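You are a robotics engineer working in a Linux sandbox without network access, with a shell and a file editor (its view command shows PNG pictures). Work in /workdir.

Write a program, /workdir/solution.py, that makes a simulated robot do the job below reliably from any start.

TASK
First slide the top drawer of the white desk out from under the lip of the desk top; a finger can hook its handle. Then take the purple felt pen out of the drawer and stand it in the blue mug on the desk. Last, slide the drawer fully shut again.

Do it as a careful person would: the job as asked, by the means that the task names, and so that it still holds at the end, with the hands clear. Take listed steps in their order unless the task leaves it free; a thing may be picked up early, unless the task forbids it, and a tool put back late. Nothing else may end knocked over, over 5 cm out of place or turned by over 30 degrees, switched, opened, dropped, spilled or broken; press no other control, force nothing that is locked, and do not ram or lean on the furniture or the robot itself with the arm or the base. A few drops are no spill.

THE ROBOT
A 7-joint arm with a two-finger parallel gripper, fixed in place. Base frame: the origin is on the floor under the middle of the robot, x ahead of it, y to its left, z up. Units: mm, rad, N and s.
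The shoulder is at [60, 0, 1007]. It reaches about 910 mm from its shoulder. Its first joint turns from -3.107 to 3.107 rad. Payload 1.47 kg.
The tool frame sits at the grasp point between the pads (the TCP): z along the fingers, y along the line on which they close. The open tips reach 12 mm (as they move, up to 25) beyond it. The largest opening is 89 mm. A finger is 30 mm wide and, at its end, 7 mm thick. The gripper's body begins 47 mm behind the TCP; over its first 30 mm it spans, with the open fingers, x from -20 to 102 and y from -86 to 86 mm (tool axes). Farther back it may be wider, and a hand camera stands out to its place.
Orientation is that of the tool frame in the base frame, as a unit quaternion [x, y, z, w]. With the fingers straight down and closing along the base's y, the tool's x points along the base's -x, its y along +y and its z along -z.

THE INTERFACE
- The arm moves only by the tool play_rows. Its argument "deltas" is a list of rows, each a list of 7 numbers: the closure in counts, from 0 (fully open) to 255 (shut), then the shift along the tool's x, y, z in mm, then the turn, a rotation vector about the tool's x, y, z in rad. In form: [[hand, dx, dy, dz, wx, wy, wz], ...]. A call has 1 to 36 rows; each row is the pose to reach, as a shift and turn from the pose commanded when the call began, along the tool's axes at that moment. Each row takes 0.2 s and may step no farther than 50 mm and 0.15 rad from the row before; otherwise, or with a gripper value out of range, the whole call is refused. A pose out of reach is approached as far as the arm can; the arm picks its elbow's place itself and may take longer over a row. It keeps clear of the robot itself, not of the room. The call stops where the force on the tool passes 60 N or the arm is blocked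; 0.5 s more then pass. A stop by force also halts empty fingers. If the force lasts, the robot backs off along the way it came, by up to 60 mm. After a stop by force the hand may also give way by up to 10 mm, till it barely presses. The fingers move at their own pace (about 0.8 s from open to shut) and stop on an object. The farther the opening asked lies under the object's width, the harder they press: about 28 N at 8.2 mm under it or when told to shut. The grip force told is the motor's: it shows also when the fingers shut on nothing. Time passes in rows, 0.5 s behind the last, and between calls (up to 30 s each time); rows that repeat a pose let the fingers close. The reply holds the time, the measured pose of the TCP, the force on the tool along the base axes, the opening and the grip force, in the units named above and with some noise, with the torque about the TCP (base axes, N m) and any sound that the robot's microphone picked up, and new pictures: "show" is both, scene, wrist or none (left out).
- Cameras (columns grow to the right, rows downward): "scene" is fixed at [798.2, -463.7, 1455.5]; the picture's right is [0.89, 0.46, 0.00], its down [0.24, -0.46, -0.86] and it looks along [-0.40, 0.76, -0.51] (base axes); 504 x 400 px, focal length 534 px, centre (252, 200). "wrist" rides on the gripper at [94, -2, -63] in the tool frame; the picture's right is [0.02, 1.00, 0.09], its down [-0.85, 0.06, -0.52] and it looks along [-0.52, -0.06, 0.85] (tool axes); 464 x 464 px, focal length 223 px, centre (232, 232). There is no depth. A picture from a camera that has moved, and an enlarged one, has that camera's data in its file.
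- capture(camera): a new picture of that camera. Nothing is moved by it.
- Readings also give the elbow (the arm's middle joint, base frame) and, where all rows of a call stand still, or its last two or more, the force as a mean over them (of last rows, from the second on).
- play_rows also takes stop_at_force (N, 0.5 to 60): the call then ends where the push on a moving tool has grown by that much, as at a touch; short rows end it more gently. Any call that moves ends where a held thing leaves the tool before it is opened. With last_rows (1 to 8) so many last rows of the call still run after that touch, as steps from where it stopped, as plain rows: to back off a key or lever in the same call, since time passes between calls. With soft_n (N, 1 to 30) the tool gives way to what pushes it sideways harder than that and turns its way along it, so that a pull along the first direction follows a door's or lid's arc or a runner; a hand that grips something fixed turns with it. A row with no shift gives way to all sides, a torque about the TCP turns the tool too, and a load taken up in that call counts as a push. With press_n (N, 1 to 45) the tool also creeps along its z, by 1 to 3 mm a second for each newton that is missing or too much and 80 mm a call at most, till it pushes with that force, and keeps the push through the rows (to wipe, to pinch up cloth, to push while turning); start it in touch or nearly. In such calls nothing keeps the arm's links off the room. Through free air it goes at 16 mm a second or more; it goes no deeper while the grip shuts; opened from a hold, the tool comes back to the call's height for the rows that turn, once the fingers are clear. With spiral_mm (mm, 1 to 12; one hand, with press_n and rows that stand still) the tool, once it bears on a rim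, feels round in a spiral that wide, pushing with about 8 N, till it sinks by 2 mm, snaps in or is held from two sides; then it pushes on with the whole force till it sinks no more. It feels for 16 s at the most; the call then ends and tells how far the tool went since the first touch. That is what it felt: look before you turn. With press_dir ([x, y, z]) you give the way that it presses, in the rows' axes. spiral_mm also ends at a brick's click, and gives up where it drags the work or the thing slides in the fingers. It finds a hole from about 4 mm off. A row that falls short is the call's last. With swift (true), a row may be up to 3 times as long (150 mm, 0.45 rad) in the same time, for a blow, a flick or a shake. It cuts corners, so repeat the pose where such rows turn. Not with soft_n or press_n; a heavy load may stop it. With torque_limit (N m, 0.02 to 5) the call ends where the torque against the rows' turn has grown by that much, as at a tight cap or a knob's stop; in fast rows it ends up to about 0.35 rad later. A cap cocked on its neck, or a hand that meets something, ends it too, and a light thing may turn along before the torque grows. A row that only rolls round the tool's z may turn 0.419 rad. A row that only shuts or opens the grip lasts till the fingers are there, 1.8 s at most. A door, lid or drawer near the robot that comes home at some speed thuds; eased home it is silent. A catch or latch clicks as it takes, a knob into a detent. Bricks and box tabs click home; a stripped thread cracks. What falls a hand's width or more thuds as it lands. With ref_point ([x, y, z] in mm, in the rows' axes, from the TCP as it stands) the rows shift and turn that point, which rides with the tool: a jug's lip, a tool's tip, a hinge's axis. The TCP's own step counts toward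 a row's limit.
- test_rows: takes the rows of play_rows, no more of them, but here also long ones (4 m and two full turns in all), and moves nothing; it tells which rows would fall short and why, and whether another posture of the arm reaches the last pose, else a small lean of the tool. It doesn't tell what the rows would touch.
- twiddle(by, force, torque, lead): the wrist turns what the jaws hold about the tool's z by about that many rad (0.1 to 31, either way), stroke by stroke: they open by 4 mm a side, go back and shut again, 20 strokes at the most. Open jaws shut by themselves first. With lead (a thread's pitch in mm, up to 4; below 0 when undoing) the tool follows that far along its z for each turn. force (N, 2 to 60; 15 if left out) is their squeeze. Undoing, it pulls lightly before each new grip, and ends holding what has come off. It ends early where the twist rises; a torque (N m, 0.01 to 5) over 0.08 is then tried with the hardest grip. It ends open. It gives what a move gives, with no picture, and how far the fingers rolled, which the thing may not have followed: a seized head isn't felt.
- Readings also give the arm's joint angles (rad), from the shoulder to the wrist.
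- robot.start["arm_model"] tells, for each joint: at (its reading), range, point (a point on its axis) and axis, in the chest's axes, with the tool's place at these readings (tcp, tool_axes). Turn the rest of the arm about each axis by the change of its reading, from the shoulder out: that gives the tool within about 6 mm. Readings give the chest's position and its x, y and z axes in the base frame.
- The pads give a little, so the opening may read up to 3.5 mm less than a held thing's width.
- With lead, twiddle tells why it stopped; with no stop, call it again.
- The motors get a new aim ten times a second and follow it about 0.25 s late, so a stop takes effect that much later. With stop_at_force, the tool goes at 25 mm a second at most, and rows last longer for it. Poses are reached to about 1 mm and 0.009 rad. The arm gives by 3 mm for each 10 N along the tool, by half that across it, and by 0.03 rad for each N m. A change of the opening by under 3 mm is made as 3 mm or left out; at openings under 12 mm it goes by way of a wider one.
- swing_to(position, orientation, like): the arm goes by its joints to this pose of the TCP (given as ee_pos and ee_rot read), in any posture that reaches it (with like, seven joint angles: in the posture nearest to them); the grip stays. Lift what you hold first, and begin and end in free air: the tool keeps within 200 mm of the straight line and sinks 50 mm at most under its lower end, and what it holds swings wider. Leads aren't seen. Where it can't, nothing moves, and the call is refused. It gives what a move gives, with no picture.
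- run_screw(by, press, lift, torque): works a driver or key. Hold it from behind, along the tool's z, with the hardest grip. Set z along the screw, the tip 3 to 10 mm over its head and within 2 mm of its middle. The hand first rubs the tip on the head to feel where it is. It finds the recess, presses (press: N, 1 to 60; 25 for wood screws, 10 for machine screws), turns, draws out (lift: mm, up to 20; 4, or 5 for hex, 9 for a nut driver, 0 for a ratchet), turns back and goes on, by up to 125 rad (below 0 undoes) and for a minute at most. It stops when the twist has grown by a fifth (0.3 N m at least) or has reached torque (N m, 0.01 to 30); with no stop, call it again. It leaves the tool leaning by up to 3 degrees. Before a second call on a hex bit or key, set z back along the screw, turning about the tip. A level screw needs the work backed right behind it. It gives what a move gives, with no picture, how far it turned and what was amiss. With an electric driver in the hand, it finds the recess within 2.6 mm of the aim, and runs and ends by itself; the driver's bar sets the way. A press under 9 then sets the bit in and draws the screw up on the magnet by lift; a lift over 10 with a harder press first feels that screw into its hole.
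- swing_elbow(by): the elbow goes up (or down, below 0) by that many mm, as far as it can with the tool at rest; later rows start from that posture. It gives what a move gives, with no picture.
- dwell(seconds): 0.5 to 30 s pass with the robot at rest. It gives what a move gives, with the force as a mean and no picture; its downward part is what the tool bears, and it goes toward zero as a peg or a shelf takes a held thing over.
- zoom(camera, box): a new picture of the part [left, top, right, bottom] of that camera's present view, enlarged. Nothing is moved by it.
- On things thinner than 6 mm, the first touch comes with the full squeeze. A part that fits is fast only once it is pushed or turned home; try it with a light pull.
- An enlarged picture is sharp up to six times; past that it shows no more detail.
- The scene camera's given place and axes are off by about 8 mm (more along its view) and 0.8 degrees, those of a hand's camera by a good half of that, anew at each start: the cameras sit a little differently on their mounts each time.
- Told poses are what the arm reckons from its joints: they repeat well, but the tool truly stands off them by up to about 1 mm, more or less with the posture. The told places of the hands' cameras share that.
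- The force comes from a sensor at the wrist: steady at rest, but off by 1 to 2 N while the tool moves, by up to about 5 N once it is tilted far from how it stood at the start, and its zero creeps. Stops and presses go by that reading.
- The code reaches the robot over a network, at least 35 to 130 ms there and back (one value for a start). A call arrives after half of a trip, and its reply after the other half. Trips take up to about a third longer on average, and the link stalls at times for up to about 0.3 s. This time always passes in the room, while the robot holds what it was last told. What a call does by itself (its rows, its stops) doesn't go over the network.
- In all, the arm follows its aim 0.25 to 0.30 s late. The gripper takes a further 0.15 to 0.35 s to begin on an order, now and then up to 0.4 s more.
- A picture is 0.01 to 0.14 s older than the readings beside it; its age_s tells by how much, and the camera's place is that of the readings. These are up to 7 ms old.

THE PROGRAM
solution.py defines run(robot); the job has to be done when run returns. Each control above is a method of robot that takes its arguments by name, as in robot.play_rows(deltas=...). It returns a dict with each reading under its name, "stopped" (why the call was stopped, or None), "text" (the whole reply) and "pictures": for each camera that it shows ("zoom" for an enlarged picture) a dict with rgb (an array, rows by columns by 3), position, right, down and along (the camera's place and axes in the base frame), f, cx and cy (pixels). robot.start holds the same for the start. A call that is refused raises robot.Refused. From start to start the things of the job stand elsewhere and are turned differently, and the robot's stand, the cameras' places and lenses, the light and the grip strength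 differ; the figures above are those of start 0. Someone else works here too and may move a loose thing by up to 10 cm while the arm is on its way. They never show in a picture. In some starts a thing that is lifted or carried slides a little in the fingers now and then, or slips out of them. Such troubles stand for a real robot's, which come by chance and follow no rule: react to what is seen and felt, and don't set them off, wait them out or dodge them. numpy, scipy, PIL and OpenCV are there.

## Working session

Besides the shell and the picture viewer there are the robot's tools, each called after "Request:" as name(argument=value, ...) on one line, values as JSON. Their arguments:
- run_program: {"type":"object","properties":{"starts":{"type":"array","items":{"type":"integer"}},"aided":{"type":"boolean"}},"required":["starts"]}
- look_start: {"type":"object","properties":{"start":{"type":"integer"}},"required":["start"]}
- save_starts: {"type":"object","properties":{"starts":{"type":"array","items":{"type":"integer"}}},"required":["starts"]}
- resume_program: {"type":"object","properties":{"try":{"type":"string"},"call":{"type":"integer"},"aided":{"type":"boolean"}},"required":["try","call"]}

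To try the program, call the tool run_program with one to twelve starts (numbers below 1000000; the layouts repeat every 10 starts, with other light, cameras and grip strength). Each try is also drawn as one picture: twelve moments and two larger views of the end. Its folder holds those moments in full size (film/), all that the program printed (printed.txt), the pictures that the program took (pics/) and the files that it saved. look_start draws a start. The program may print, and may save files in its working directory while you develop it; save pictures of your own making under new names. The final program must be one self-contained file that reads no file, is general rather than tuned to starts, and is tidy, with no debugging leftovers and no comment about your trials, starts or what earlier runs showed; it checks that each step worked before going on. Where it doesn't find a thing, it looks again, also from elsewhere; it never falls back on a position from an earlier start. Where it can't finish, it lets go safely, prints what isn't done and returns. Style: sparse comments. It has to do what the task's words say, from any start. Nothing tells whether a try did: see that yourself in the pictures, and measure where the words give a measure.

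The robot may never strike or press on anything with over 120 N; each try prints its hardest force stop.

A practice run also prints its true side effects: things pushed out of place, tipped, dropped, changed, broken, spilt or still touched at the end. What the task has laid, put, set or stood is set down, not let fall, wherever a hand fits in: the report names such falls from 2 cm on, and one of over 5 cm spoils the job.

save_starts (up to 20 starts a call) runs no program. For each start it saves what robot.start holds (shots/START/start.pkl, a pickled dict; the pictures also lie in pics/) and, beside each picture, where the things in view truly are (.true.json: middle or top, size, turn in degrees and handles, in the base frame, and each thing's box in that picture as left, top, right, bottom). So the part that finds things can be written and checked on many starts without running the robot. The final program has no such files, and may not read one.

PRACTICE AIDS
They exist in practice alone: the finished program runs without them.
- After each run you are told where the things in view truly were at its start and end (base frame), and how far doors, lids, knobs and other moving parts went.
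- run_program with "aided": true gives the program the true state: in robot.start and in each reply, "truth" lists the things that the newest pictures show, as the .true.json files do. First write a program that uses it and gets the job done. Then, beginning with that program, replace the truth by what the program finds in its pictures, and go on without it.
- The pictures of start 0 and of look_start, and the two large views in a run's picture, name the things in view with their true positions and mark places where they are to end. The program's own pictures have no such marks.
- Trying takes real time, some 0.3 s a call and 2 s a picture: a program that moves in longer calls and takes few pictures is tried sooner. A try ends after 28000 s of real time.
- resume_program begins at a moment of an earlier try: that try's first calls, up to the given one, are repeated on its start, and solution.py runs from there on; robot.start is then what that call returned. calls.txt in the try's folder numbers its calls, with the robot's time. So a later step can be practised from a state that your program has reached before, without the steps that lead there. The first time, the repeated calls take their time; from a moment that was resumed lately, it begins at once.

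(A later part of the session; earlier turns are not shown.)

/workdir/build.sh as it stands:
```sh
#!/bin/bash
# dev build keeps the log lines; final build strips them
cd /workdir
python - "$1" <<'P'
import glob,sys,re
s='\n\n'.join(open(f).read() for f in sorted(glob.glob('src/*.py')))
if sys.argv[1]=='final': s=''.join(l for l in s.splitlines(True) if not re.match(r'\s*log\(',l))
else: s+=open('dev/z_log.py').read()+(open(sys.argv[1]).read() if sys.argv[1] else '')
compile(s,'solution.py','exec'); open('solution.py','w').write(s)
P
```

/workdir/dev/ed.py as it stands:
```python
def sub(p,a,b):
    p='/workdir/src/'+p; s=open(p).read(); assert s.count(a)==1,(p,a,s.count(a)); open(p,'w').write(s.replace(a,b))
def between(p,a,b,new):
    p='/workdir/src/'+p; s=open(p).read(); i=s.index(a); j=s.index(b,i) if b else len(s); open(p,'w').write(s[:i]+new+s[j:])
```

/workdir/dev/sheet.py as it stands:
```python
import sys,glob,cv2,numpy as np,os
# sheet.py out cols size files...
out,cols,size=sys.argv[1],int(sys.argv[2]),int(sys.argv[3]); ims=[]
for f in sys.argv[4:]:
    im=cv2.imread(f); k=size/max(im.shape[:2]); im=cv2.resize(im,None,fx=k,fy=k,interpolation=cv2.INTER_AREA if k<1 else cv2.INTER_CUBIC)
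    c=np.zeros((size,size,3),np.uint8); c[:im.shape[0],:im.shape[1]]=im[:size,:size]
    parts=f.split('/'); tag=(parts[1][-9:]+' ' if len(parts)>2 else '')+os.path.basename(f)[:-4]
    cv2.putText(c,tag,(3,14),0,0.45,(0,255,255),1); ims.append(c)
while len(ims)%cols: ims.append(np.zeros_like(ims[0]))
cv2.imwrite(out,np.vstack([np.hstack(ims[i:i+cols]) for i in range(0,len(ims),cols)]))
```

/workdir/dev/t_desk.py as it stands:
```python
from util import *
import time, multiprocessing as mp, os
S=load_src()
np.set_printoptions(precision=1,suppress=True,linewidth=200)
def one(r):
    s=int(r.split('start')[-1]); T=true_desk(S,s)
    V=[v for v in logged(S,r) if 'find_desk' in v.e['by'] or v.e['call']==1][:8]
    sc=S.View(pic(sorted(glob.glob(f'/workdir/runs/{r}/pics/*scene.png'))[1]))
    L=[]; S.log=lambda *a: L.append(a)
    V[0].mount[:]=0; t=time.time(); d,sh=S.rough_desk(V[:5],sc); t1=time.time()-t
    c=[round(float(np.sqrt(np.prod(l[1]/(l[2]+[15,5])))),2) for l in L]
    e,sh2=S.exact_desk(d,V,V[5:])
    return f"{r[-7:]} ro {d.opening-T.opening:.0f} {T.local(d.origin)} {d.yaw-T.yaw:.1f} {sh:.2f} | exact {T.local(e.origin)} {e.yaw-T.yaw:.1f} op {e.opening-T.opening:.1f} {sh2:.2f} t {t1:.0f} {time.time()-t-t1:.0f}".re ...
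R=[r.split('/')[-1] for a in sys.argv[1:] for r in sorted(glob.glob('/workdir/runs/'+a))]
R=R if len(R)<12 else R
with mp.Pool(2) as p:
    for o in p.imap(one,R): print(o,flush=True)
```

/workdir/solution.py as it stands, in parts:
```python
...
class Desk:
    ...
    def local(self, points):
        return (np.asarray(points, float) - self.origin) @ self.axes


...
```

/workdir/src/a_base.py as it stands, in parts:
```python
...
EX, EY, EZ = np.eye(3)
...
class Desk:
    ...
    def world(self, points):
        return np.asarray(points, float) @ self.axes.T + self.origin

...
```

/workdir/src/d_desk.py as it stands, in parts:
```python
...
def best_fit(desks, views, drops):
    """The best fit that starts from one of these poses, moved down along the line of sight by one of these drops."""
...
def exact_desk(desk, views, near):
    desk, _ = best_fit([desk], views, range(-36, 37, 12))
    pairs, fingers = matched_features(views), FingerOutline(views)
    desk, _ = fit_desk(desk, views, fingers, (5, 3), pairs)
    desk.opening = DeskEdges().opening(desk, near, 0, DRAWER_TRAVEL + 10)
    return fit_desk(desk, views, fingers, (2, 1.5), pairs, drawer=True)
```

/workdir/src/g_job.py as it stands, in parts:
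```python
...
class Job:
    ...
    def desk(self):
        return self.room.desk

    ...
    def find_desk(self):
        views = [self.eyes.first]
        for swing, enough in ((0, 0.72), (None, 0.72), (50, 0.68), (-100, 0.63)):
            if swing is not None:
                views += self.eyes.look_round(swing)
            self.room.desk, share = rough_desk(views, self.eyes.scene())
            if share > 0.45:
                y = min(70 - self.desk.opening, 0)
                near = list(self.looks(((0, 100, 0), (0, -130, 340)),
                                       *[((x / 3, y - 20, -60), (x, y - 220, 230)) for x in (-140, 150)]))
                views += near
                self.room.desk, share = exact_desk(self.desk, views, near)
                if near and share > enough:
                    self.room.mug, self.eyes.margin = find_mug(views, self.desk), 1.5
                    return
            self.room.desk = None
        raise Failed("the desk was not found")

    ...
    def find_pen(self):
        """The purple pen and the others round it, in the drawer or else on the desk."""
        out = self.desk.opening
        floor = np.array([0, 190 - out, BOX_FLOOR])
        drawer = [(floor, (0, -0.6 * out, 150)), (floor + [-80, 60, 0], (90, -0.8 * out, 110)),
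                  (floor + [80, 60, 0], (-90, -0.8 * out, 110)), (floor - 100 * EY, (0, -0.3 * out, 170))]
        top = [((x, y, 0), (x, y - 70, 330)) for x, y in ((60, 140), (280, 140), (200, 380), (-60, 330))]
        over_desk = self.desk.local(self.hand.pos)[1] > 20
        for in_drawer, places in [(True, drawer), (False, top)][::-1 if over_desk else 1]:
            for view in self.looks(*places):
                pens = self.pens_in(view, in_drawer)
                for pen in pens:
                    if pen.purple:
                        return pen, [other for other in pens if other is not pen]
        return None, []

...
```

View /tmp/s2.png

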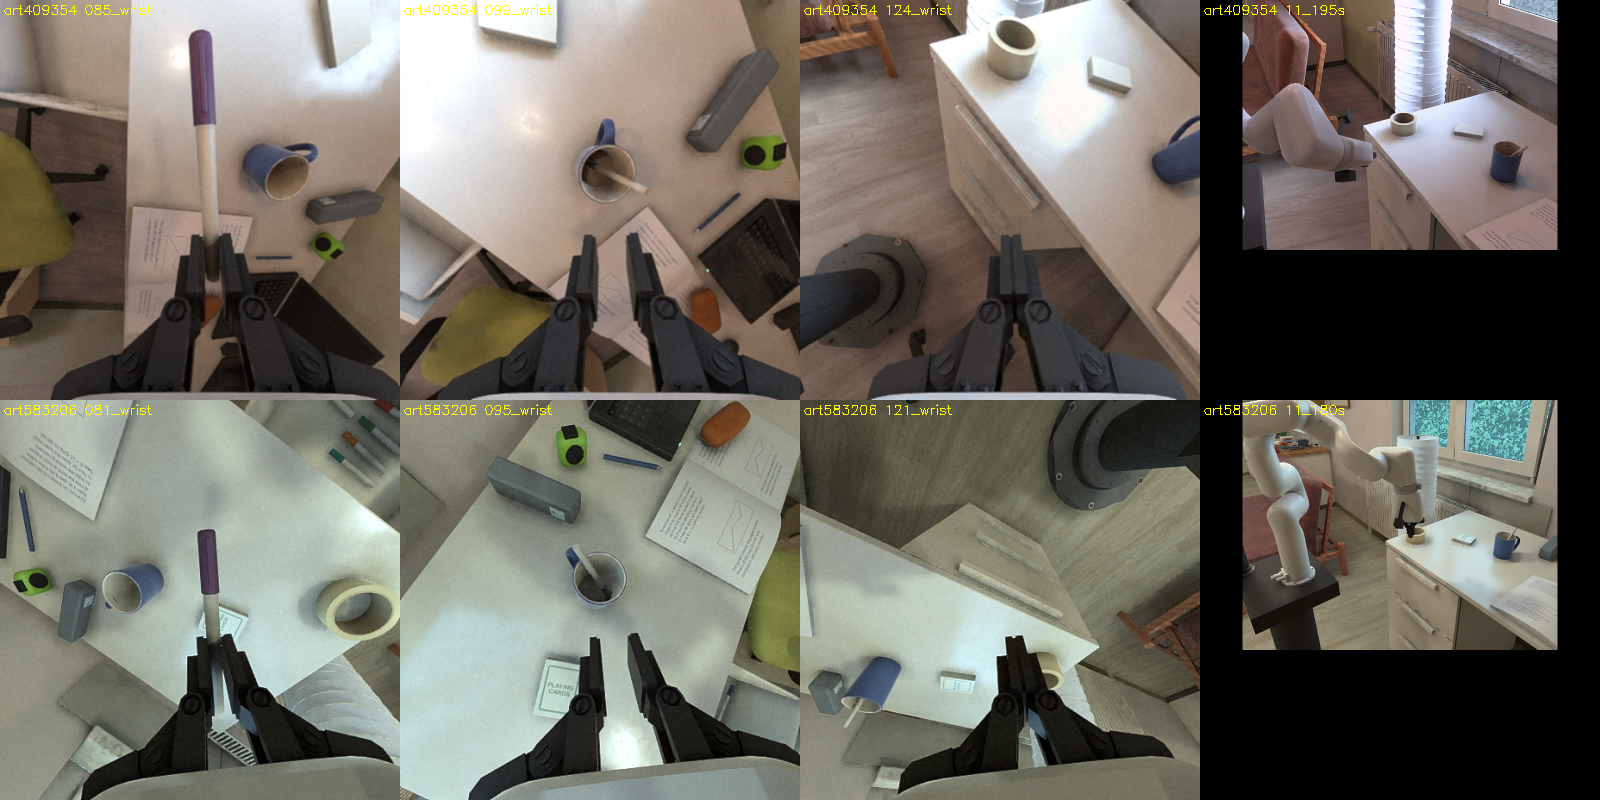

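View /tmp/s3.png

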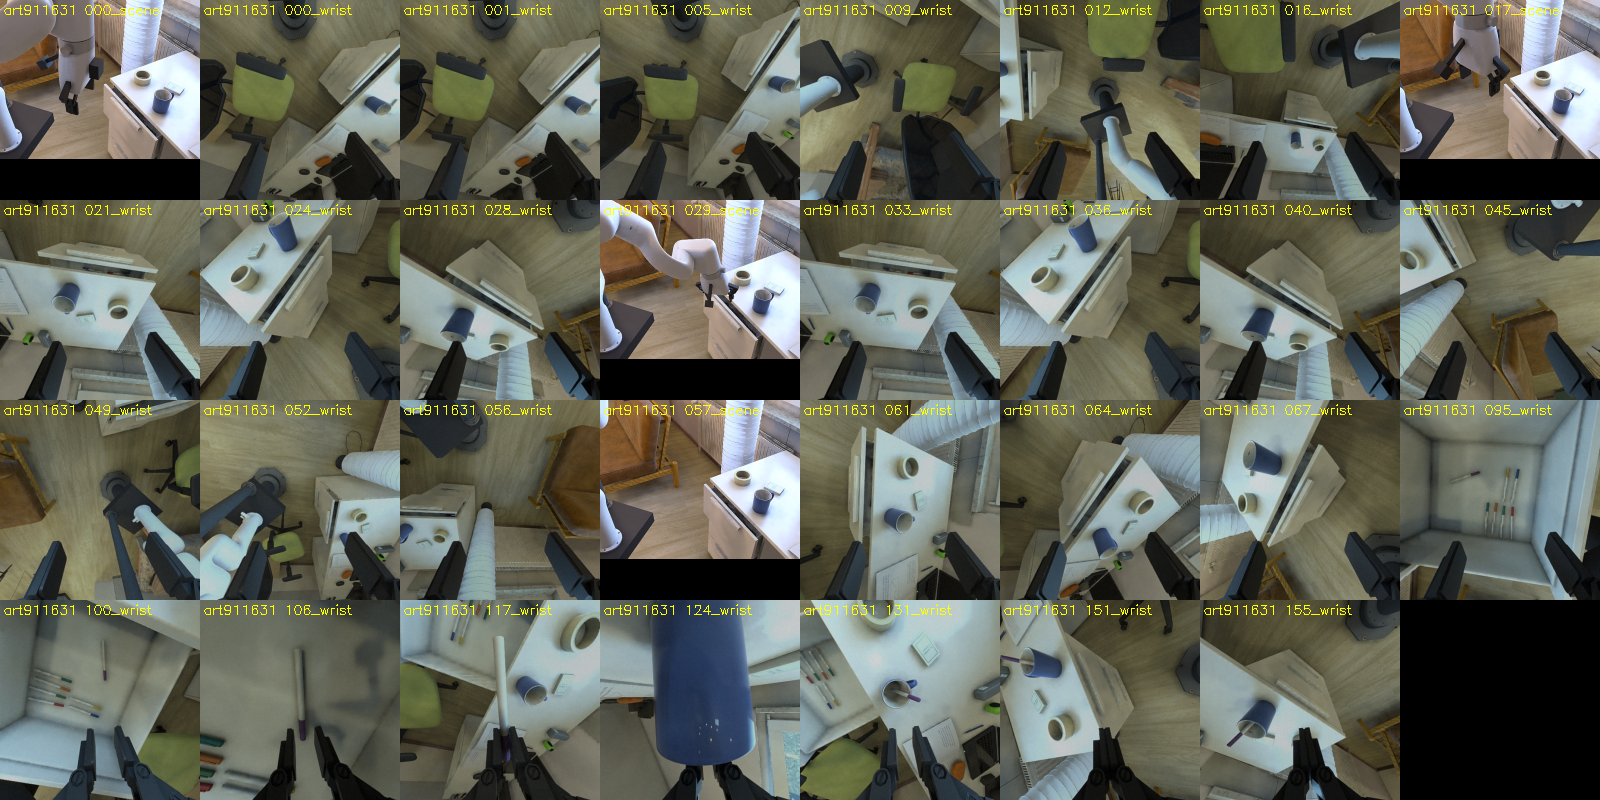

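```bash
cd /workdir && P=runs/030_start146508/pics; python dev/sheet.py /tmp/s4.png 3 520 $P/059_wrist.png $P/062_wrist.png $P/066_wrist.png $P/070_wrist.png $P/073_wrist.png $P/078_wrist.png; cat dev/util.py; ls dev
```

```text
import sys; sys.path.insert(0,'/workdir/dev')
from xlib import *
import json,glob
def pic(f):
    c=json.load(open(f[:-4]+'.json')); c={k:(np.array(v) if isinstance(v,list) else v) for k,v in c.items()}; c['rgb']=cv2.imread(f)[:,:,::-1].copy(); return c
def ray(c,u,v): return c['along']+c['right']*(u-c['cx'])/c['f']+c['down']*(v-c['cy'])/c['f']
def hit(c,u,v,P,n):
    d=ray(c,u,v); return c['position']+d*((P-c['position'])@n)/(d@n)
def ortho(c,O,e1,e2,r1,r2,k):
    U,V=np.meshgrid(np.arange(r1[0],r1[1],1/k),np.arange(r2[0],r2[1],1/k))
    P=O+U[...,None]*e1+V[...,None]*e2
    uv=(proj(c,P)-0.5).astype(np.float32); uv[(P-c['position'])@c['along']<1]=-9
    return cv2.remap(c['rgb'],uv[...,0],uv[...,1],cv2.INTER_CUBIC)
def truth(s):
    out={}
    for k in (s%10,s%10+10):
      for f in glob.glob(f'/workdir/shots/{k}/pics/*.true.json'):
        for t in json.load(open(f))['things']: out.setdefault(t['name'],t)
    d=out['top desk drawer']; H=np.array(d['handles'][0]); a=unit(unit((H-d['centre'])*[1,1,0])*2+unit(d['axis']))
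    return dict(H=H,a=a,s=np.cross(UP,a),now=d['now'],H0=H-a*d['now'],mug=out['mug'],top=out['mug']['foot_top_z'][0])
def start(s): return pickle.load(open(f'/workdir/shots/{s}/start.pkl','rb'))
def grid(im,r1,r2,k,st=50):
    im=np.ascontiguousarray(im)
    for u in range(int(np.ceil(r1[0]/st))*st,r1[1],st):
        X=int((u-r1[0])*k); cv2.line(im,(X,0),(X,8),(255,255,0)); cv2.putText(im,str(u),(X-10,20),0,0.35,(255,255,0))
        for v in range(int(np.ceil(r2[0]/st))*st,r2[1],st): cv2.circle(im,(X,int((v-r2[0])*k)),1,(255,0,0),-1)
    for v in range(int(np.ceil(r2[0]/st))*st,r2[1],st):
        Y=int((v-r2[0])*k); cv2.line(im,(0,Y),(8,Y),(255,255,0)); cv2.putText(im,str(v),(10,Y+4),0,0.35,(255,255,0))
    return im
def show(im,f='/workdir/dev/v.png'): cv2.imwrite(f,im[:,:,::-1] if im.ndim==3 else im)
def tile(ims,cols):
    h=max(i.shape[0] for i in ims); w=max(i.shape[1] for i in ims); o=[]
    for i in ims:
        if i.ndim==2: i=np.dstack([i]*3)
        c=np.zeros((h,w,3),np.uint8); c[:i.shape[0],:i.shape[1]]=i; o.append(c)
    while len(o)%cols: o.append(np.zeros_like(o[0]))
    return np.vstack([np.hstack(o[i:i+cols]) for i in range(0,len(o),cols)])
def load_src(*names):
    import types
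    m=types.ModuleType('S'); m.log=lambda *a: None; src='\n'.join(open(f).read() for f in sorted(glob.glob('/workdir/src/*.py')))
    open('/tmp/S.py','w').write(src); exec(compile(src,'/tmp/S.py','exec'),m.__dict__); return m
def views(S,d):
    out={}
    for k,vs in pickle.load(open(d+'/views.pkl','rb')).items():
        out[k]=[]
        for v in vs:
            o=S.View.__new__(S.View); o.__dict__.update(v); out[k].append(o)
    if 'survey' in out and not hasattr(out['survey'][0],'tcp'):
        st=start(int(d.split('start')[-1])); o=out['survey'][0]; P=np.array(st['ee_pos']); R=Rot.from_quat(st['ee_rot']).as_matrix()
        back=(P-o.told_pos)@o.told_axes; rel=o.told_axes.T@R; m=np.zeros(9)
        for k,vs in out.items():
            for v in vs:
                v.tcp=v.told_pos+v.told_axes@back; v.tool=v.told_axes@rel; v.mount=m if k!='scene' else np.zeros(9)
    return out
def true_desk(S,s):
    T=truth(s); a=T['a']; return S.Desk(T['H0']-a*15.6+50*UP,np.degrees(np.arctan2(-a[1],-a[0]))-90,T['now'])
def rect(S,v,O,e1,e2,r1,r2,k):
    U,V=np.meshgrid(np.arange(r1[0],r1[1],1/k),np.arange(r2[0],r2[1],1/k)); return S.sample(v.rgb,v.project(O+U[...,None]*e1+V[...,None]*e2))

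def fitted(S,r):
    V=views(S,r); o,y,op,m=pickle.load(open(r+'/fit.pkl','rb')); V['survey'][0].mount[:]=m; return V,S.Desk(o,y,op)
def logged(S,r):
    out=[]
    for e in pickle.load(open(f'/workdir/runs/{r}/views.pkl','rb')):
        v=S.View.__new__(S.View); v.__dict__.update(e['v']); v.shade=np.log(v.rgb.astype(np.float32).mean(2)+12); v.e=e; v.desk=e['desk'] and S.Desk(*e['desk']); out.append(v)
    return out
def tag(im,t):
    im=np.ascontiguousarray(im).copy(); cv2.putText(im,str(t),(3,14),0,0.45,(255,255,0),1); return im
def dots(im,v,P,c=(255,0,0),k=1):
    for p in v.project(np.asarray(P).reshape(-1,3)):
        if abs(p).max()<5000: cv2.circle(im,tuple(np.round((p+.5)*k-.5).astype(int).tolist()),1,c,-1)
    return im
brief.py
e1.py
e2.py
e3.py
ed.py
final_v1.py
i_fail.py
i_hook.py
i_mug.py
i_open.py
i_place.py
lg.sh
mont.py
scene_a.png
scene_b.png
sheet.py
t_cal.py
t_cov.py
t_dark.py
t_desk.py
t_dims.py
t_fing.py
t_g.py
t_hand.py
t_in.py
t_lens.py
t_mask.py
t_mug.py
t_op.py
t_plan.py
t_rake.py
t_res.py
t_shaft.py
t_things.py
t_tilt.py
t_view.py
util.py
v.png
v2.png
vs.py
wrist_a.png
wrist_b.png
xlib.py
z_log.py
```

View /tmp/s4.png

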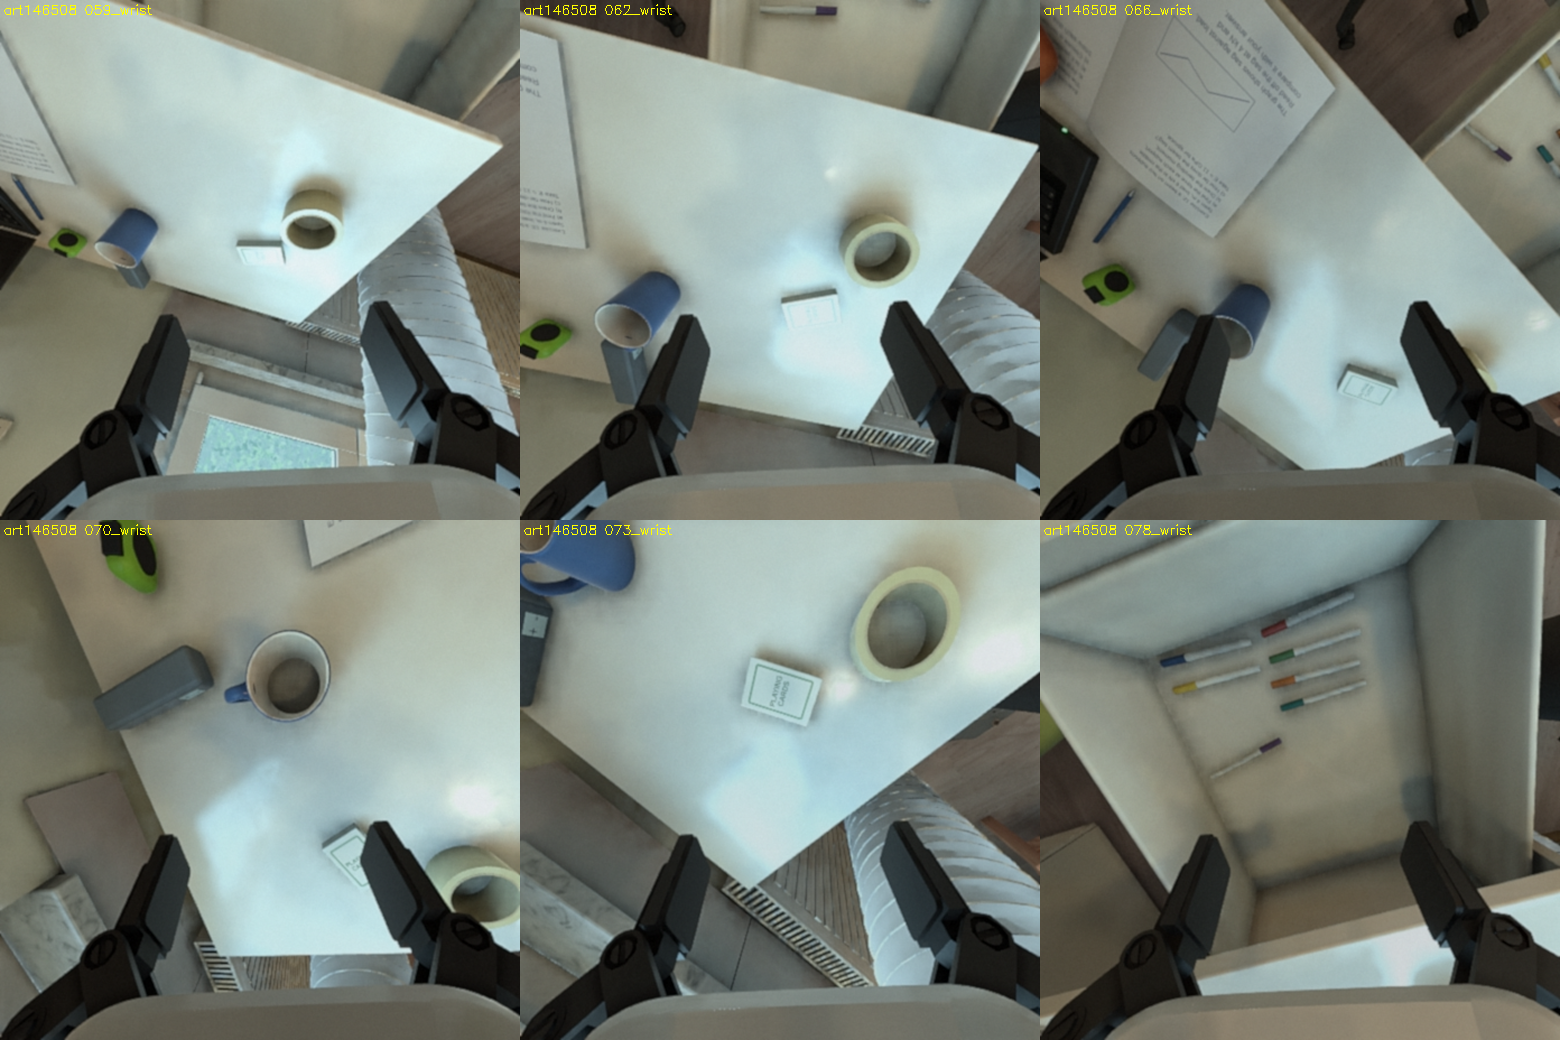

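```bash
cd /workdir/dev && python - <<'P'
from ed import *
sub('g_job.py','''        over_desk = self.desk.local(self.hand.pos)[1] > 20
        for in_drawer, places in [(True, drawer), (False, top)][::-1 if over_desk else 1]:''','''        lost_over_desk = self.way_back is not None and self.desk.local(self.hand.pos)[1] > 20
        for in_drawer, places in [(True, drawer), (False, top)][::-1 if lost_over_desk else 1]:''')
P
cd .. && ./build.sh && grep -c lost_over_desk solution.py
```

```text
2
```

Request:
run_program(starts=[911631,146508], aided=true)

```text
start 911631: the program ran to its end; ended at 312 s after 138 calls; force stops 0; side effects: none; picture: runs/031_start911631/film.png
truly, at the start (base frame, mm): top desk drawer middle [612.0, 515.0, 596.0], slid to 45.9 (shut 0.0, open 374.0); mug middle [671.0, 422.0, 814.0], turned 51.0 degrees
truly, at the end (base frame, mm): top desk drawer middle [641.0, 551.0, 596.0], slid to -0.0 (shut 0.0, open 374.0); felt pen middle [682.0, 415.0, 841.0], turned 16.0 degrees; mug middle [671.0, 422.0, 814.0], turned 51.0 degrees; packing tape roll middle [530.0, 592.0, 789.0], turned -127.0 degrees; playing card pack middle [708.0, 581.0, 775.0], turned -109.0 degrees
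truly, parts that move: top desk drawer slides from 0 (shut) to 374 (open) mm: 45.9 at the start, -0 to 363.9 on the way, -0 at the end; middle desk drawer slides from 0 (shut) to 374 (open) mm: 0 at the start, 0 to 0 on the way, 0 at the end; left chair armrest slides from -30 (shut) to 30 (open) mm: -0.1 at the start, -0.1 to -0.1 on the way, -0.1 at the end

start 146508: the program ran to its end; ended at 195 s after 108 calls; force stops 0; side effects: none; picture: runs/031_start146508/film.png
truly, at the start (base frame, mm): top desk drawer middle [534.0, -105.0, 586.0], slid to 0.0 (shut 0.0, open 374.0); mug middle [821.0, -161.0, 804.0], turned 38.0 degrees
truly, at the end (base frame, mm): top desk drawer middle [534.0, -105.0, 586.0], slid to -0.0 (shut 0.0, open 374.0); felt pen middle [812.0, -180.0, 823.0], turned -64.0 degrees; mug middle [821.0, -161.0, 804.0], turned 38.0 degrees; packing tape roll middle [469.0, -57.0, 780.0], turned -152.0 degrees; playing card pack middle [602.0, -4.0, 766.0], turned -109.0 degrees
truly, parts that move: top desk drawer slides from 0 (shut) to 374 (open) mm: 0 at the start, 0 to 363.6 on the way, -0 at the end; middle desk drawer slides from 0 (shut) to 374 (open) mm: 0 at the start, 0 to 0 on the way, 0 at the end; left chair armrest slides from -30 (shut) to 30 (open) mm: -0.1 at the start, -0.1 to -0.1 on the way, -0.1 at the end
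```

```bash
cd /workdir && python - <<'P'
import glob,re,numpy as np
def shares(f):
    out=[]
    for l in open(f):
        if ' share ' in l:
            n=[float(x) for x in re.findall(r'[\d.]+',l)]
            out.append((int(n[0]),round(float(np.sqrt(n[1]/(n[3]+15)*n[2]/(n[4]+5))),2),n[1:]))
    return out
s=shares('runs/031_start911631/log.txt')
import itertools
for k,g in itertools.groupby(s,key=lambda x:x[0]):
    g=list(g); print(k,[x[1] for x in g], g[-1][2])
print(sorted(shares(f)[-1][1] for f in glob.glob('runs/02[0-8]_*/log.txt') if shares(f)))
P
grep -E "desk \[|mug \[" runs/031_start911631/log.txt runs/031_start146508/log.txt | grep -v TRUTH; cd dev && python t_desk.py '031_*'
```

```text
15 [0.54, 0.52, 0.52, 0.33, 0.3, 0.32, 0.55, 0.54, 0.55, 0.29, 0.37, 0.31, 0.08, 0.2, 0.28] [14.0, 5.0, 27.0, 16.0]
24 [0.46, 0.51, 0.51, 0.48, 0.48, 0.48, 0.42, 0.47, 0.65] [238.0, 99.0, 379.0, 138.0]
25 [0.45, 0.48, 0.45, 0.24, 0.29, 0.31, 0.4, 0.43, 0.27, 0.33, 0.34, 0.33, 0.0, 0.0, 0.0] [7.0, 0.0, 15.0, 11.0]
34 [0.48, 0.48, 0.48, 0.44, 0.44, 0.45, 0.4, 0.47, 0.67] [330.0, 149.0, 521.0, 202.0]
48 [0.51, 0.51, 0.51, 0.27, 0.28, 0.25, 0.48, 0.89, 0.89, 0.31, 0.33, 0.28, 0.28, 0.26, 0.27] [47.0, 50.0, 190.0, 156.0]
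57 [0.89, 0.89, 0.89, 0.89, 0.89, 0.89, 0.89, 0.87, 0.93] [729.0, 279.0, 778.0, 289.0]
[0.55, 0.79, 0.79, 0.81, 0.83, 0.84, 0.84, 0.84, 0.85, 0.85, 0.86, 0.86, 0.86, 0.86, 0.87, 0.87, 0.88, 0.88, 0.88, 0.88, 0.88, 0.89, 0.89, 0.89, 0.89, 0.89, 0.89, 0.89, 0.9, 0.9, 0.9, 0.9, 0.9, 0.9, 0.9, 0.9, 0.9, 0.9, 0.91, 0.91, 0.91, 0.91, 0.91, 0.92, 0.92, 0.92, 0.92, 0.92, 0.93, 0.93, 0.93, 0.93, 0.93, 0.94, 0.94, 0.94]
runs/031_start911631/log.txt:[57] mug [660.5 410.7 766.2] 8.5 5.0
runs/031_start911631/log.txt:[57] desk [528.2 412.2 766.2] -38.8 46.1 [660.5 410.7 766.2]
runs/031_start911631/log.txt:[103] mug [660.5 409.7 766.2] 6.8 5.6
runs/031_start146508/log.txt:[24] mug [ 813.8 -170.4  756. ] 7.6 2.5
runs/031_start146508/log.txt:[24] desk [ 406.8 -229.6  756. ] -45.7 0.1 None
runs/031_start146508/log.txt:[48] mug [ 810.8 -169.4  756. ] 8.1 3.2
runs/031_start146508/log.txt:[74] mug [ 808.1 -172.   756. ] 6.9 5.8
t146508 ro 0 [ 1.  -1.  -0.8] -0.1 0.83 | exact [ 0.   0.8 -1. ] 0.0 op 0.1 0.86 t 12 5
t911631 ro -14 [ -3.8 -14.1 -12. ] -0.3 0.55 | exact [ -0.9 -18.8  -1.3] 0.2 op -19.5 0.65 t 10 14
```

```bash
cd /workdir/dev && python - <<'P'
from ed import *
sub('d_desk.py','''    desk, _ = best_fit([desk], views, range(-36, 37, 12))
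''','''    desk, _ = best_fit([desk], views, range(-36, 37, 12))
    # A drawer that stands ajar can pass for the desk top's front edge.
    desk, _ = best_fit([Desk(desk.world(y * EY), desk.yaw) for y in (0, -18, 18, 36, 54)], views, (0,))
''')
sub('g_job.py','((0, 0.72), (None, 0.72), (50, 0.68), (-100, 0.63))','((0, 0.76), (None, 0.76), (50, 0.72), (-100, 0.66))')
P
timeout 570 python t_desk.py '031_*' '026_*' '021_*' '027_*'
```

```text
t146508 ro 0 [ 1.  -1.  -0.8] -0.1 0.83 | exact [-0.   0.9 -1. ] 0.0 op 0.1 0.86 t 11 8
t911631 ro -14 [ -3.8 -14.1 -12. ] -0.3 0.55 | exact [-1.   0.7 -0.6] 0.0 op 0.1 0.93 t 10 14
t119705 ro 3 [-19.9  14.  -51.4] -0.3 0.65 | exact [ 0.9  0.4 -1.5] 0.0 op -0.1 0.91 t 12 15
t262442 ro 0 [-1.1 -0.3 -0.3] 0.1 0.82 | exact [0.5 1.3 0.3] -0.0 op -0.3 0.87 t 9 11
t390853 ro -0 [-2.2  1.8  3.1] 0.1 0.82 | exact [-1.4  0.8 -0.6] 0.0 op -0.3 0.86 t 8 11
t400253 ro -0 [ 1.  -0.3  0.8] -0.1 0.81 | exact [-0.4  0.1 -0.9] -0.1 op -0.4 0.89 t 9 11
t492854 ro -1 [ 0.4  0.3 -1.3] 0.3 0.79 | exact [ 1.  -0.5 -1.3] -0.2 op -0.3 0.88 t 10 12
t556787 ro 2 [-1.6  1.2 -1.9] -0.2 0.86 | exact [-0.8  2.2 -0.5] -0.2 op 0.7 0.92 t 10 10
t571174 ro 1 [-1.6  0.5 -1.8] -0.1 0.76 | exact [-0.1  0.3 -1.3] -0.0 op 0.7 0.87 t 9 15
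t776839 ro 0 [ 1.6 -1.1  1.5] -0.2 0.78 | exact [ 0.5 -0.2  1.3] 0.1 op 0.1 0.79 t 9 10
t814651 ro 1 [ 0.4  0.2 -2. ] -0.1 0.79 | exact [ 0.1  0.3 -0.9] -0.2 op 0.2 0.92 t 12 10
t834820 ro 2 [-1.5 -0.3 -1. ] 0.4 0.74 | exact [-0.  -0.5  0.5] 0.1 op -0.3 0.80 t 8 9
t882168 ro 1 [-0.6  0.5  0.9] 0.4 0.86 | exact [ 0.1  1.  -0.1] 0.3 op -0.1 0.90 t 11 10
t910596 ro -2 [ 1.7 -4.3 -2.1] -0.1 0.83 | exact [ 1.1  1.7 -0.3] -0.1 op 0.8 0.91 t 8 13
t268853 ro -4 [11.5 -6.4 30.8] -0.3 0.75 | exact [-0.7  0.7 -0.7] -0.2 op 0.1 0.90 t 10 11
t376951 ro 0 [ 0.9  0.3 -2.2] -0.3 0.82 | exact [-0.4  1.1 -1.7] -0.2 op 0.2 0.91 t 11 11
rt55372 ro 1 [-1.   0.6  0.2] 0.0 0.86 | exact [-0.2  0.6  0.3] -0.0 op -0.0 0.89 t 9 12
rt58302 ro 0 [ 0.4 -0.1 -0.1] 0.1 0.80 | exact [0.6 1.2 0.2] -0.1 op -0.1 0.84 t 10 10
t654159 ro 2 [ 1.1 -2.  -0.9] -0.3 0.78 | exact [ 0.7  0.4 -0.7] 0.0 op -0.0 0.88 t 10 12
t684704 ro 0 [-0.6 -1.4 -0.9] 0.3 0.81 | exact [-0.   1.2 -1.3] -0.1 op 0.1 0.89 t 10 11
t724985 ro 1 [-1.3  0.5 -1. ] 0.2 0.83 | exact [ 0.4  1.5 -1.4] 0.0 op 0.2 0.94 t 10 9
t778820 ro 0 [-1.5 -1.   1.3] 0.1 0.84 | exact [-0.2  0.7 -0.1] 0.0 op 0.0 0.86 t 10 10
t799936 ro 0 [-1.   0.9 -0.6] 0.0 0.85 | exact [ 0.8  1.4 -0.7] 0.3 op 0.1 0.93 t 8 12
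t883388 ro 16 [-1.   0.6 -2.1] -0.1 0.86 | exact [-0.   1.8 -1.3] 0.0 op 0.6 0.92 t 9 11
t945662 ro 4 [-0.6  1.6  0.4] -0.1 0.81 | exact [-1.   1.1  0.6] -0.1 op 0.4 0.90 t 10 11
t968127 ro 2 [-0.4 -0.  -0.6] -0.3 0.79 | exact [-0.5  1.  -0.2] -0.2 op -0.1 0.85 t 12 12
_start0 ro 2 [-2.2 -1.2  1. ] 0.3 0.82 | exact [-0.7  0.6  2.1] -0.3 op -0.2 0.84 t 10 11
tart100 ro 1 [-0.3 -0.1  1.2] 0.2 0.80 | exact [-1.2  0.3  0.1] 0.2 op -0.1 0.90 t 10 10
tart107 ro 0 [-1.7  1.1  0.4] 0.0 0.84 | exact [-0.8  2.  -0.5] -0.2 op 0.3 0.90 t 10 10
start11 ro 1 [-0.1 -0.5 -0.4] 0.1 0.81 | exact [-1.3  1.2 -0.7] -0.1 op -0.0 0.93 t 9 9
tart112 ro 0 [ 1.5 -1.4 -0.1] 0.0 0.86 | exact [-0.1  0.8  0.2] -0.3 op -0.0 0.88 t 9 10
tart118 ro 16 [-0.7 -0.  -1.7] -0.2 0.84 | exact [-0.2  1.  -1.4] -0.1 op 0.3 0.90 t 8 9
start15 ro 1 [ 1.4  0.8 -1.6] 0.0 0.86 | exact [ 0.8  1.  -2.2] 0.0 op 0.8 0.94 t 8 13
_start3 ro 0 [-0.5  0.2 -2.4] 0.0 0.79 | exact [-0.7  0.7 -0.4] -0.0 op 0.0 0.88 t 8 10
```

```bash
cd /workdir && ./build.sh final && cp solution.py dev/final_v2.py && awk 'length>120' solution.py | wc -l; grep -nE "truth|pickle|open\(|traceback|^\s*log\(" solution.py; for s in 489240 803921 627382 174913 139664 915785 352716 168357 226948 470539 259550 767701 602820 518741 93052 846213 914734 237865 741096 428977 365128 158479 694315 872543; do ls -d runs/*_start$s 2>/dev/null; done; echo checked
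```

```text
0
checked
```

Request:
run_program(starts=[489240,803921,627382,174913,139664,915785,352716,168357,226948,470539,259550,767701])

```text
start 489240: the program ran to its end; ended at 192 s after 100 calls; force stops 0; side effects: none; picture: runs/032_start489240/film.png
truly, at the start (base frame, mm): top desk drawer middle [620.0, 552.0, 586.0], slid to 0.0 (shut 0.0, open 374.0); mug middle [722.0, 362.0, 804.0], turned 78.0 degrees
truly, at the end (base frame, mm): top desk drawer middle [620.0, 552.0, 586.0], slid to -0.0 (shut 0.0, open 374.0); felt pen middle [720.0, 354.0, 823.0], turned 77.0 degrees; mug middle [723.0, 362.0, 804.0], turned 78.0 degrees; packing tape roll middle [519.0, 595.0, 779.0], turned -172.0 degrees
truly, parts that move: top desk drawer slides from 0 (shut) to 374 (open) mm: 0 at the start, 0 to 345.6 on the way, -0 at the end; middle desk drawer slides from 0 (shut) to 374 (open) mm: 0 at the start, 0 to 0 on the way, 0 at the end

start 803921: the program ran to its end; ended at 201 s after 101 calls; force stops 0; side effects: none; picture: runs/032_start803921/film.png
truly, at the start (base frame, mm): top desk drawer middle [612.0, 515.0, 596.0], slid to 45.9 (shut 0.0, open 374.0); mug middle [671.0, 422.0, 814.0], turned 51.0 degrees
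truly, at the end (base frame, mm): top desk drawer middle [641.0, 551.0, 596.0], slid to -0.0 (shut 0.0, open 374.0); felt pen middle [668.0, 415.0, 833.0], turned 17.0 degrees; mug middle [671.0, 423.0, 814.0], turned 51.0 degrees; packing tape roll middle [530.0, 592.0, 789.0], turned -127.0 degrees; playing card pack middle [708.0, 581.0, 775.0], turned -109.0 degrees
truly, parts that move: top desk drawer slides from 0 (shut) to 374 (open) mm: 45.9 at the start, -0 to 362.3 on the way, -0 at the end; middle desk drawer slides from 0 (shut) to 374 (open) mm: 0 at the start, 0 to 0 on the way, 0 at the end; left chair armrest slides from -30 (shut) to 30 (open) mm: -0.1 at the start, -0.1 to -0.1 on the way, -0.1 at the end

start 627382: the program ran to its end; ended at 184 s after 102 calls; force stops 0; side effects: none; picture: runs/032_start627382/film.png
truly, at the start (base frame, mm): top desk drawer middle [695.0, 257.0, 586.0], slid to 0.0 (shut 0.0, open 374.0); mug middle [667.0, 122.0, 804.0], turned -87.0 degrees; packing tape roll middle [574.0, 292.0, 780.0], turned 89.0 degrees
truly, at the end (base frame, mm): top desk drawer middle [695.0, 257.0, 586.0], slid to -0.0 (shut 0.0, open 374.0); felt pen middle [670.0, 149.0, 823.0], turned -119.0 degrees; mug middle [667.0, 122.0, 804.0], turned -87.0 degrees; packing tape roll middle [574.0, 292.0, 780.0], turned 89.0 degrees
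truly, parts that move: top desk drawer slides from 0 (shut) to 374 (open) mm: 0 at the start, 0 to 317 on the way, -0 at the end; middle desk drawer slides from 0 (shut) to 374 (open) mm: 0 at the start, 0 to 0 on the way, 0 at the end; left chair armrest slides from -30 (shut) to 30 (open) mm: -0.1 at the start, -0.1 to -0.1 on the way, -0.1 at the end

start 174913: the program ran to its end; ended at 185 s after 100 calls; force stops 0; side effects: none; picture: runs/032_start174913/film.png
truly, at the start (base frame, mm): top desk drawer middle [249.0, 613.0, 581.0], slid to 70.4 (shut 0.0, open 374.0); felt pen middle [134.0, 523.0, 520.0], turned -25.0 degrees; mug middle [284.0, 663.0, 798.0], turned -117.0 degrees; packing tape roll middle [115.0, 598.0, 774.0], turned -69.0 degrees
truly, at the end (base frame, mm): top desk drawer middle [248.0, 683.0, 581.0], slid to -0.0 (shut 0.0, open 374.0); felt pen middle [301.0, 682.0, 818.0], turned 6.0 degrees; mug middle [284.0, 663.0, 798.0], turned -117.0 degrees; packing tape roll middle [115.0, 598.0, 774.0], turned -69.0 degrees
truly, parts that move: top desk drawer slides from 0 (shut) to 374 (open) mm: 70.4 at the start, -0 to 250.1 on the way, -0 at the end; left chair armrest slides from -30 (shut) to 30 (open) mm: -0.1 at the start, -0.1 to -0.1 on the way, -0.1 at the end; middle desk drawer slides from 0 (shut) to 374 (open) mm: 0 at the start, 0 to 0 on the way, 0 at the end

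start 139664: the program ran to its end; ended at 203 s after 101 calls; force stops 0; side effects: none; picture: runs/032_start139664/film.png
truly, at the start (base frame, mm): top desk drawer middle [707.0, 66.0, 594.0], slid to 30.2 (shut 0.0, open 374.0); felt pen middle [678.0, 91.0, 534.0], turned 76.0 degrees; mug middle [844.0, -130.0, 812.0], turned 52.0 degrees
truly, at the end (base frame, mm): 
truly, parts that move: top desk drawer slides from 0 (shut) to 374 (open) mm: 30.2 at the start, 30.2 to 247.5 on the way, 232.6 at the end

start 915785: the program ran to its end; ended at 184 s after 99 calls; force stops 0; side effects: none; picture: runs/032_start915785/film.png
truly, at the start (base frame, mm): top desk drawer middle [507.0, 236.0, 583.0], slid to 36.4 (shut 0.0, open 374.0); felt pen middle [620.0, 211.0, 523.0], turned -5.0 degrees; mug middle [779.0, 403.0, 801.0], turned -23.0 degrees; packing tape roll middle [452.0, 165.0, 776.0], turned -78.0 degrees
truly, at the end (base frame, mm): top desk drawer middle [510.0, 272.0, 583.0], slid to -0.0 (shut 0.0, open 374.0); felt pen middle [772.0, 411.0, 820.0], turned -162.0 degrees; mug middle [779.0, 403.0, 801.0], turned -23.0 degrees; packing tape roll middle [452.0, 165.0, 776.0], turned -78.0 degrees; playing card pack middle [570.0, 374.0, 763.0], turned -106.0 degrees
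truly, parts that move: top desk drawer slides from 0 (shut) to 374 (open) mm: 36.4 at the start, -0 to 362.6 on the way, -0 at the end; middle desk drawer slides from 0 (shut) to 374 (open) mm: 0 at the start, 0 to 0 on the way, 0 at the end

start 352716: the program ran to its end; ended at 185 s after 102 calls; force stops 0; side effects: none; picture: runs/032_start352716/film.png
truly, at the start (base frame, mm): top desk drawer middle [601.0, -231.0, 580.0], slid to 50.8 (shut 0.0, open 374.0); felt pen middle [654.0, -154.0, 520.0], turned -67.0 degrees; mug middle [802.0, -432.0, 798.0], turned -22.0 degrees
truly, at the end (base frame, mm): 
truly, parts that move: top desk drawer slides from 0 (shut) to 374 (open) mm: 50.8 at the start, 50.8 to 282.8 on the way, 258.6 at the end

start 168357: the program ran to its end; ended at 186 s after 101 calls; force stops 0; side effects: none; picture: runs/032_start168357/film.png
truly, at the start (base frame, mm): top desk drawer middle [466.0, 476.0, 599.0], slid to 0.0 (shut 0.0, open 374.0); mug middle [662.0, 571.0, 816.0], turned -28.0 degrees; packing tape roll middle [441.0, 397.0, 792.0], turned -90.0 degrees
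truly, at the end (base frame, mm): top desk drawer middle [466.0, 476.0, 599.0], slid to -0.0 (shut 0.0, open 374.0); felt pen middle [653.0, 586.0, 836.0], turned -125.0 degrees; mug middle [662.0, 571.0, 816.0], turned -28.0 degrees; packing tape roll middle [441.0, 397.0, 792.0], turned -90.0 degrees
truly, parts that move: top desk drawer slides from 0 (shut) to 374 (open) mm: 0 at the start, 0 to 364.7 on the way, -0 at the end

start 226948: the program ran to its end; ended at 198 s after 101 calls; force stops 0; side effects: none; picture: runs/032_start226948/film.png
truly, at the start (base frame, mm): top desk drawer middle [534.0, -105.0, 586.0], slid to 0.0 (shut 0.0, open 374.0); mug middle [821.0, -161.0, 804.0], turned 38.0 degrees
truly, at the end (base frame, mm): top desk drawer middle [534.0, -105.0, 586.0], slid to -0.0 (shut 0.0, open 374.0); felt pen middle [810.0, -181.0, 823.0], turned -62.0 degrees; mug middle [821.0, -161.0, 804.0], turned 38.0 degrees; packing tape roll middle [469.0, -57.0, 780.0], turned -152.0 degrees; playing card pack middle [602.0, -4.0, 766.0], turned -109.0 degrees
truly, parts that move: top desk drawer slides from 0 (shut) to 374 (open) mm: 0 at the start, 0 to 366.8 on the way, -0 at the end; middle desk drawer slides from 0 (shut) to 374 (open) mm: 0 at the start, 0 to 0 on the way, 0 at the end; desk light switch turns from -5 (shut) to 5 (open) degrees: 5 at the start, 5 to 5 on the way, 5 at the end

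start 470539: the program ran to its end; ended at 204 s after 105 calls; force stops 0; side effects: none; picture: runs/032_start470539/film.png
truly, at the start (base frame, mm): top desk drawer middle [695.0, -278.0, 591.0], slid to 0.0 (shut 0.0, open 374.0); mug middle [584.0, -407.0, 808.0], turned -36.0 degrees; left chair armrest middle [-67.0, -544.0, 676.0], slid to -0.1 (shut -30.0, open 30.0)
truly, at the end (base frame, mm): top desk drawer middle [695.0, -278.0, 591.0], slid to -0.0 (shut 0.0, open 374.0); felt pen middle [578.0, -398.0, 827.0], turned 167.0 degrees; mug middle [584.0, -407.0, 808.0], turned -36.0 degrees; packing tape roll middle [590.0, -214.0, 785.0], turned -155.0 degrees; playing card pack middle [778.0, -331.0, 770.0], turned -131.0 degrees
truly, parts that move: top desk drawer slides from 0 (shut) to 374 (open) mm: 0 at the start, 0 to 331.7 on the way, -0 at the end; left chair armrest slides from -30 (shut) to 30 (open) mm: -0.1 at the start, -0.1 to -0.1 on the way, -0.1 at the end; middle desk drawer slides from 0 (shut) to 374 (open) mm: 0 at the start, 0 to 0 on the way, 0 at the end

start 259550: the program ran to its end; ended at 187 s after 101 calls; force stops 0; side effects: none; picture: runs/032_start259550/film.png
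truly, at the start (base frame, mm): top desk drawer middle [620.0, 552.0, 586.0], slid to 0.0 (shut 0.0, open 374.0); mug middle [722.0, 362.0, 804.0], turned 78.0 degrees
truly, at the end (base frame, mm): top desk drawer middle [620.0, 552.0, 586.0], slid to -0.0 (shut 0.0, open 374.0); felt pen middle [721.0, 353.0, 823.0], turned 78.0 degrees; mug middle [722.0, 362.0, 804.0], turned 78.0 degrees; packing tape roll middle [519.0, 595.0, 779.0], turned -172.0 degrees
truly, parts that move: top desk drawer slides from 0 (shut) to 374 (open) mm: 0 at the start, 0 to 345.1 on the way, -0 at the end; middle desk drawer slides from 0 (shut) to 374 (open) mm: 0 at the start, 0 to 0 on the way, 0 at the end; left chair armrest slides from -30 (shut) to 30 (open) mm: -0.1 at the start, -0.1 to -0.1 on the way, -0.1 at the end

start 767701: the program ran to its end; ended at 192 s after 100 calls; force stops 0; side effects: none; picture: runs/032_start767701/film.png
truly, at the start (base frame, mm): top desk drawer middle [612.0, 515.0, 596.0], slid to 45.9 (shut 0.0, open 374.0); felt pen middle [747.0, 600.0, 536.0], turned -107.0 degrees; mug middle [671.0, 422.0, 814.0], turned 51.0 degrees
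truly, at the end (base frame, mm): top desk drawer middle [641.0, 551.0, 596.0], slid to -0.0 (shut 0.0, open 374.0); felt pen middle [668.0, 415.0, 834.0], turned 20.0 degrees; mug middle [671.0, 422.0, 814.0], turned 51.0 degrees; packing tape roll middle [530.0, 592.0, 789.0], turned -127.0 degrees; playing card pack middle [708.0, 581.0, 775.0], turned -109.0 degrees
truly, parts that move: top desk drawer slides from 0 (shut) to 374 (open) mm: 45.9 at the start, -0 to 365.3 on the way, -0 at the end; middle desk drawer slides from 0 (shut) to 374 (open) mm: 0 at the start, 0 to 0 on the way, 0 at the end; left chair armrest slides from -30 (shut) to 30 (open) mm: -0.1 at the start, -0.1 to -0.1 on the way, -0.1 at the end
```

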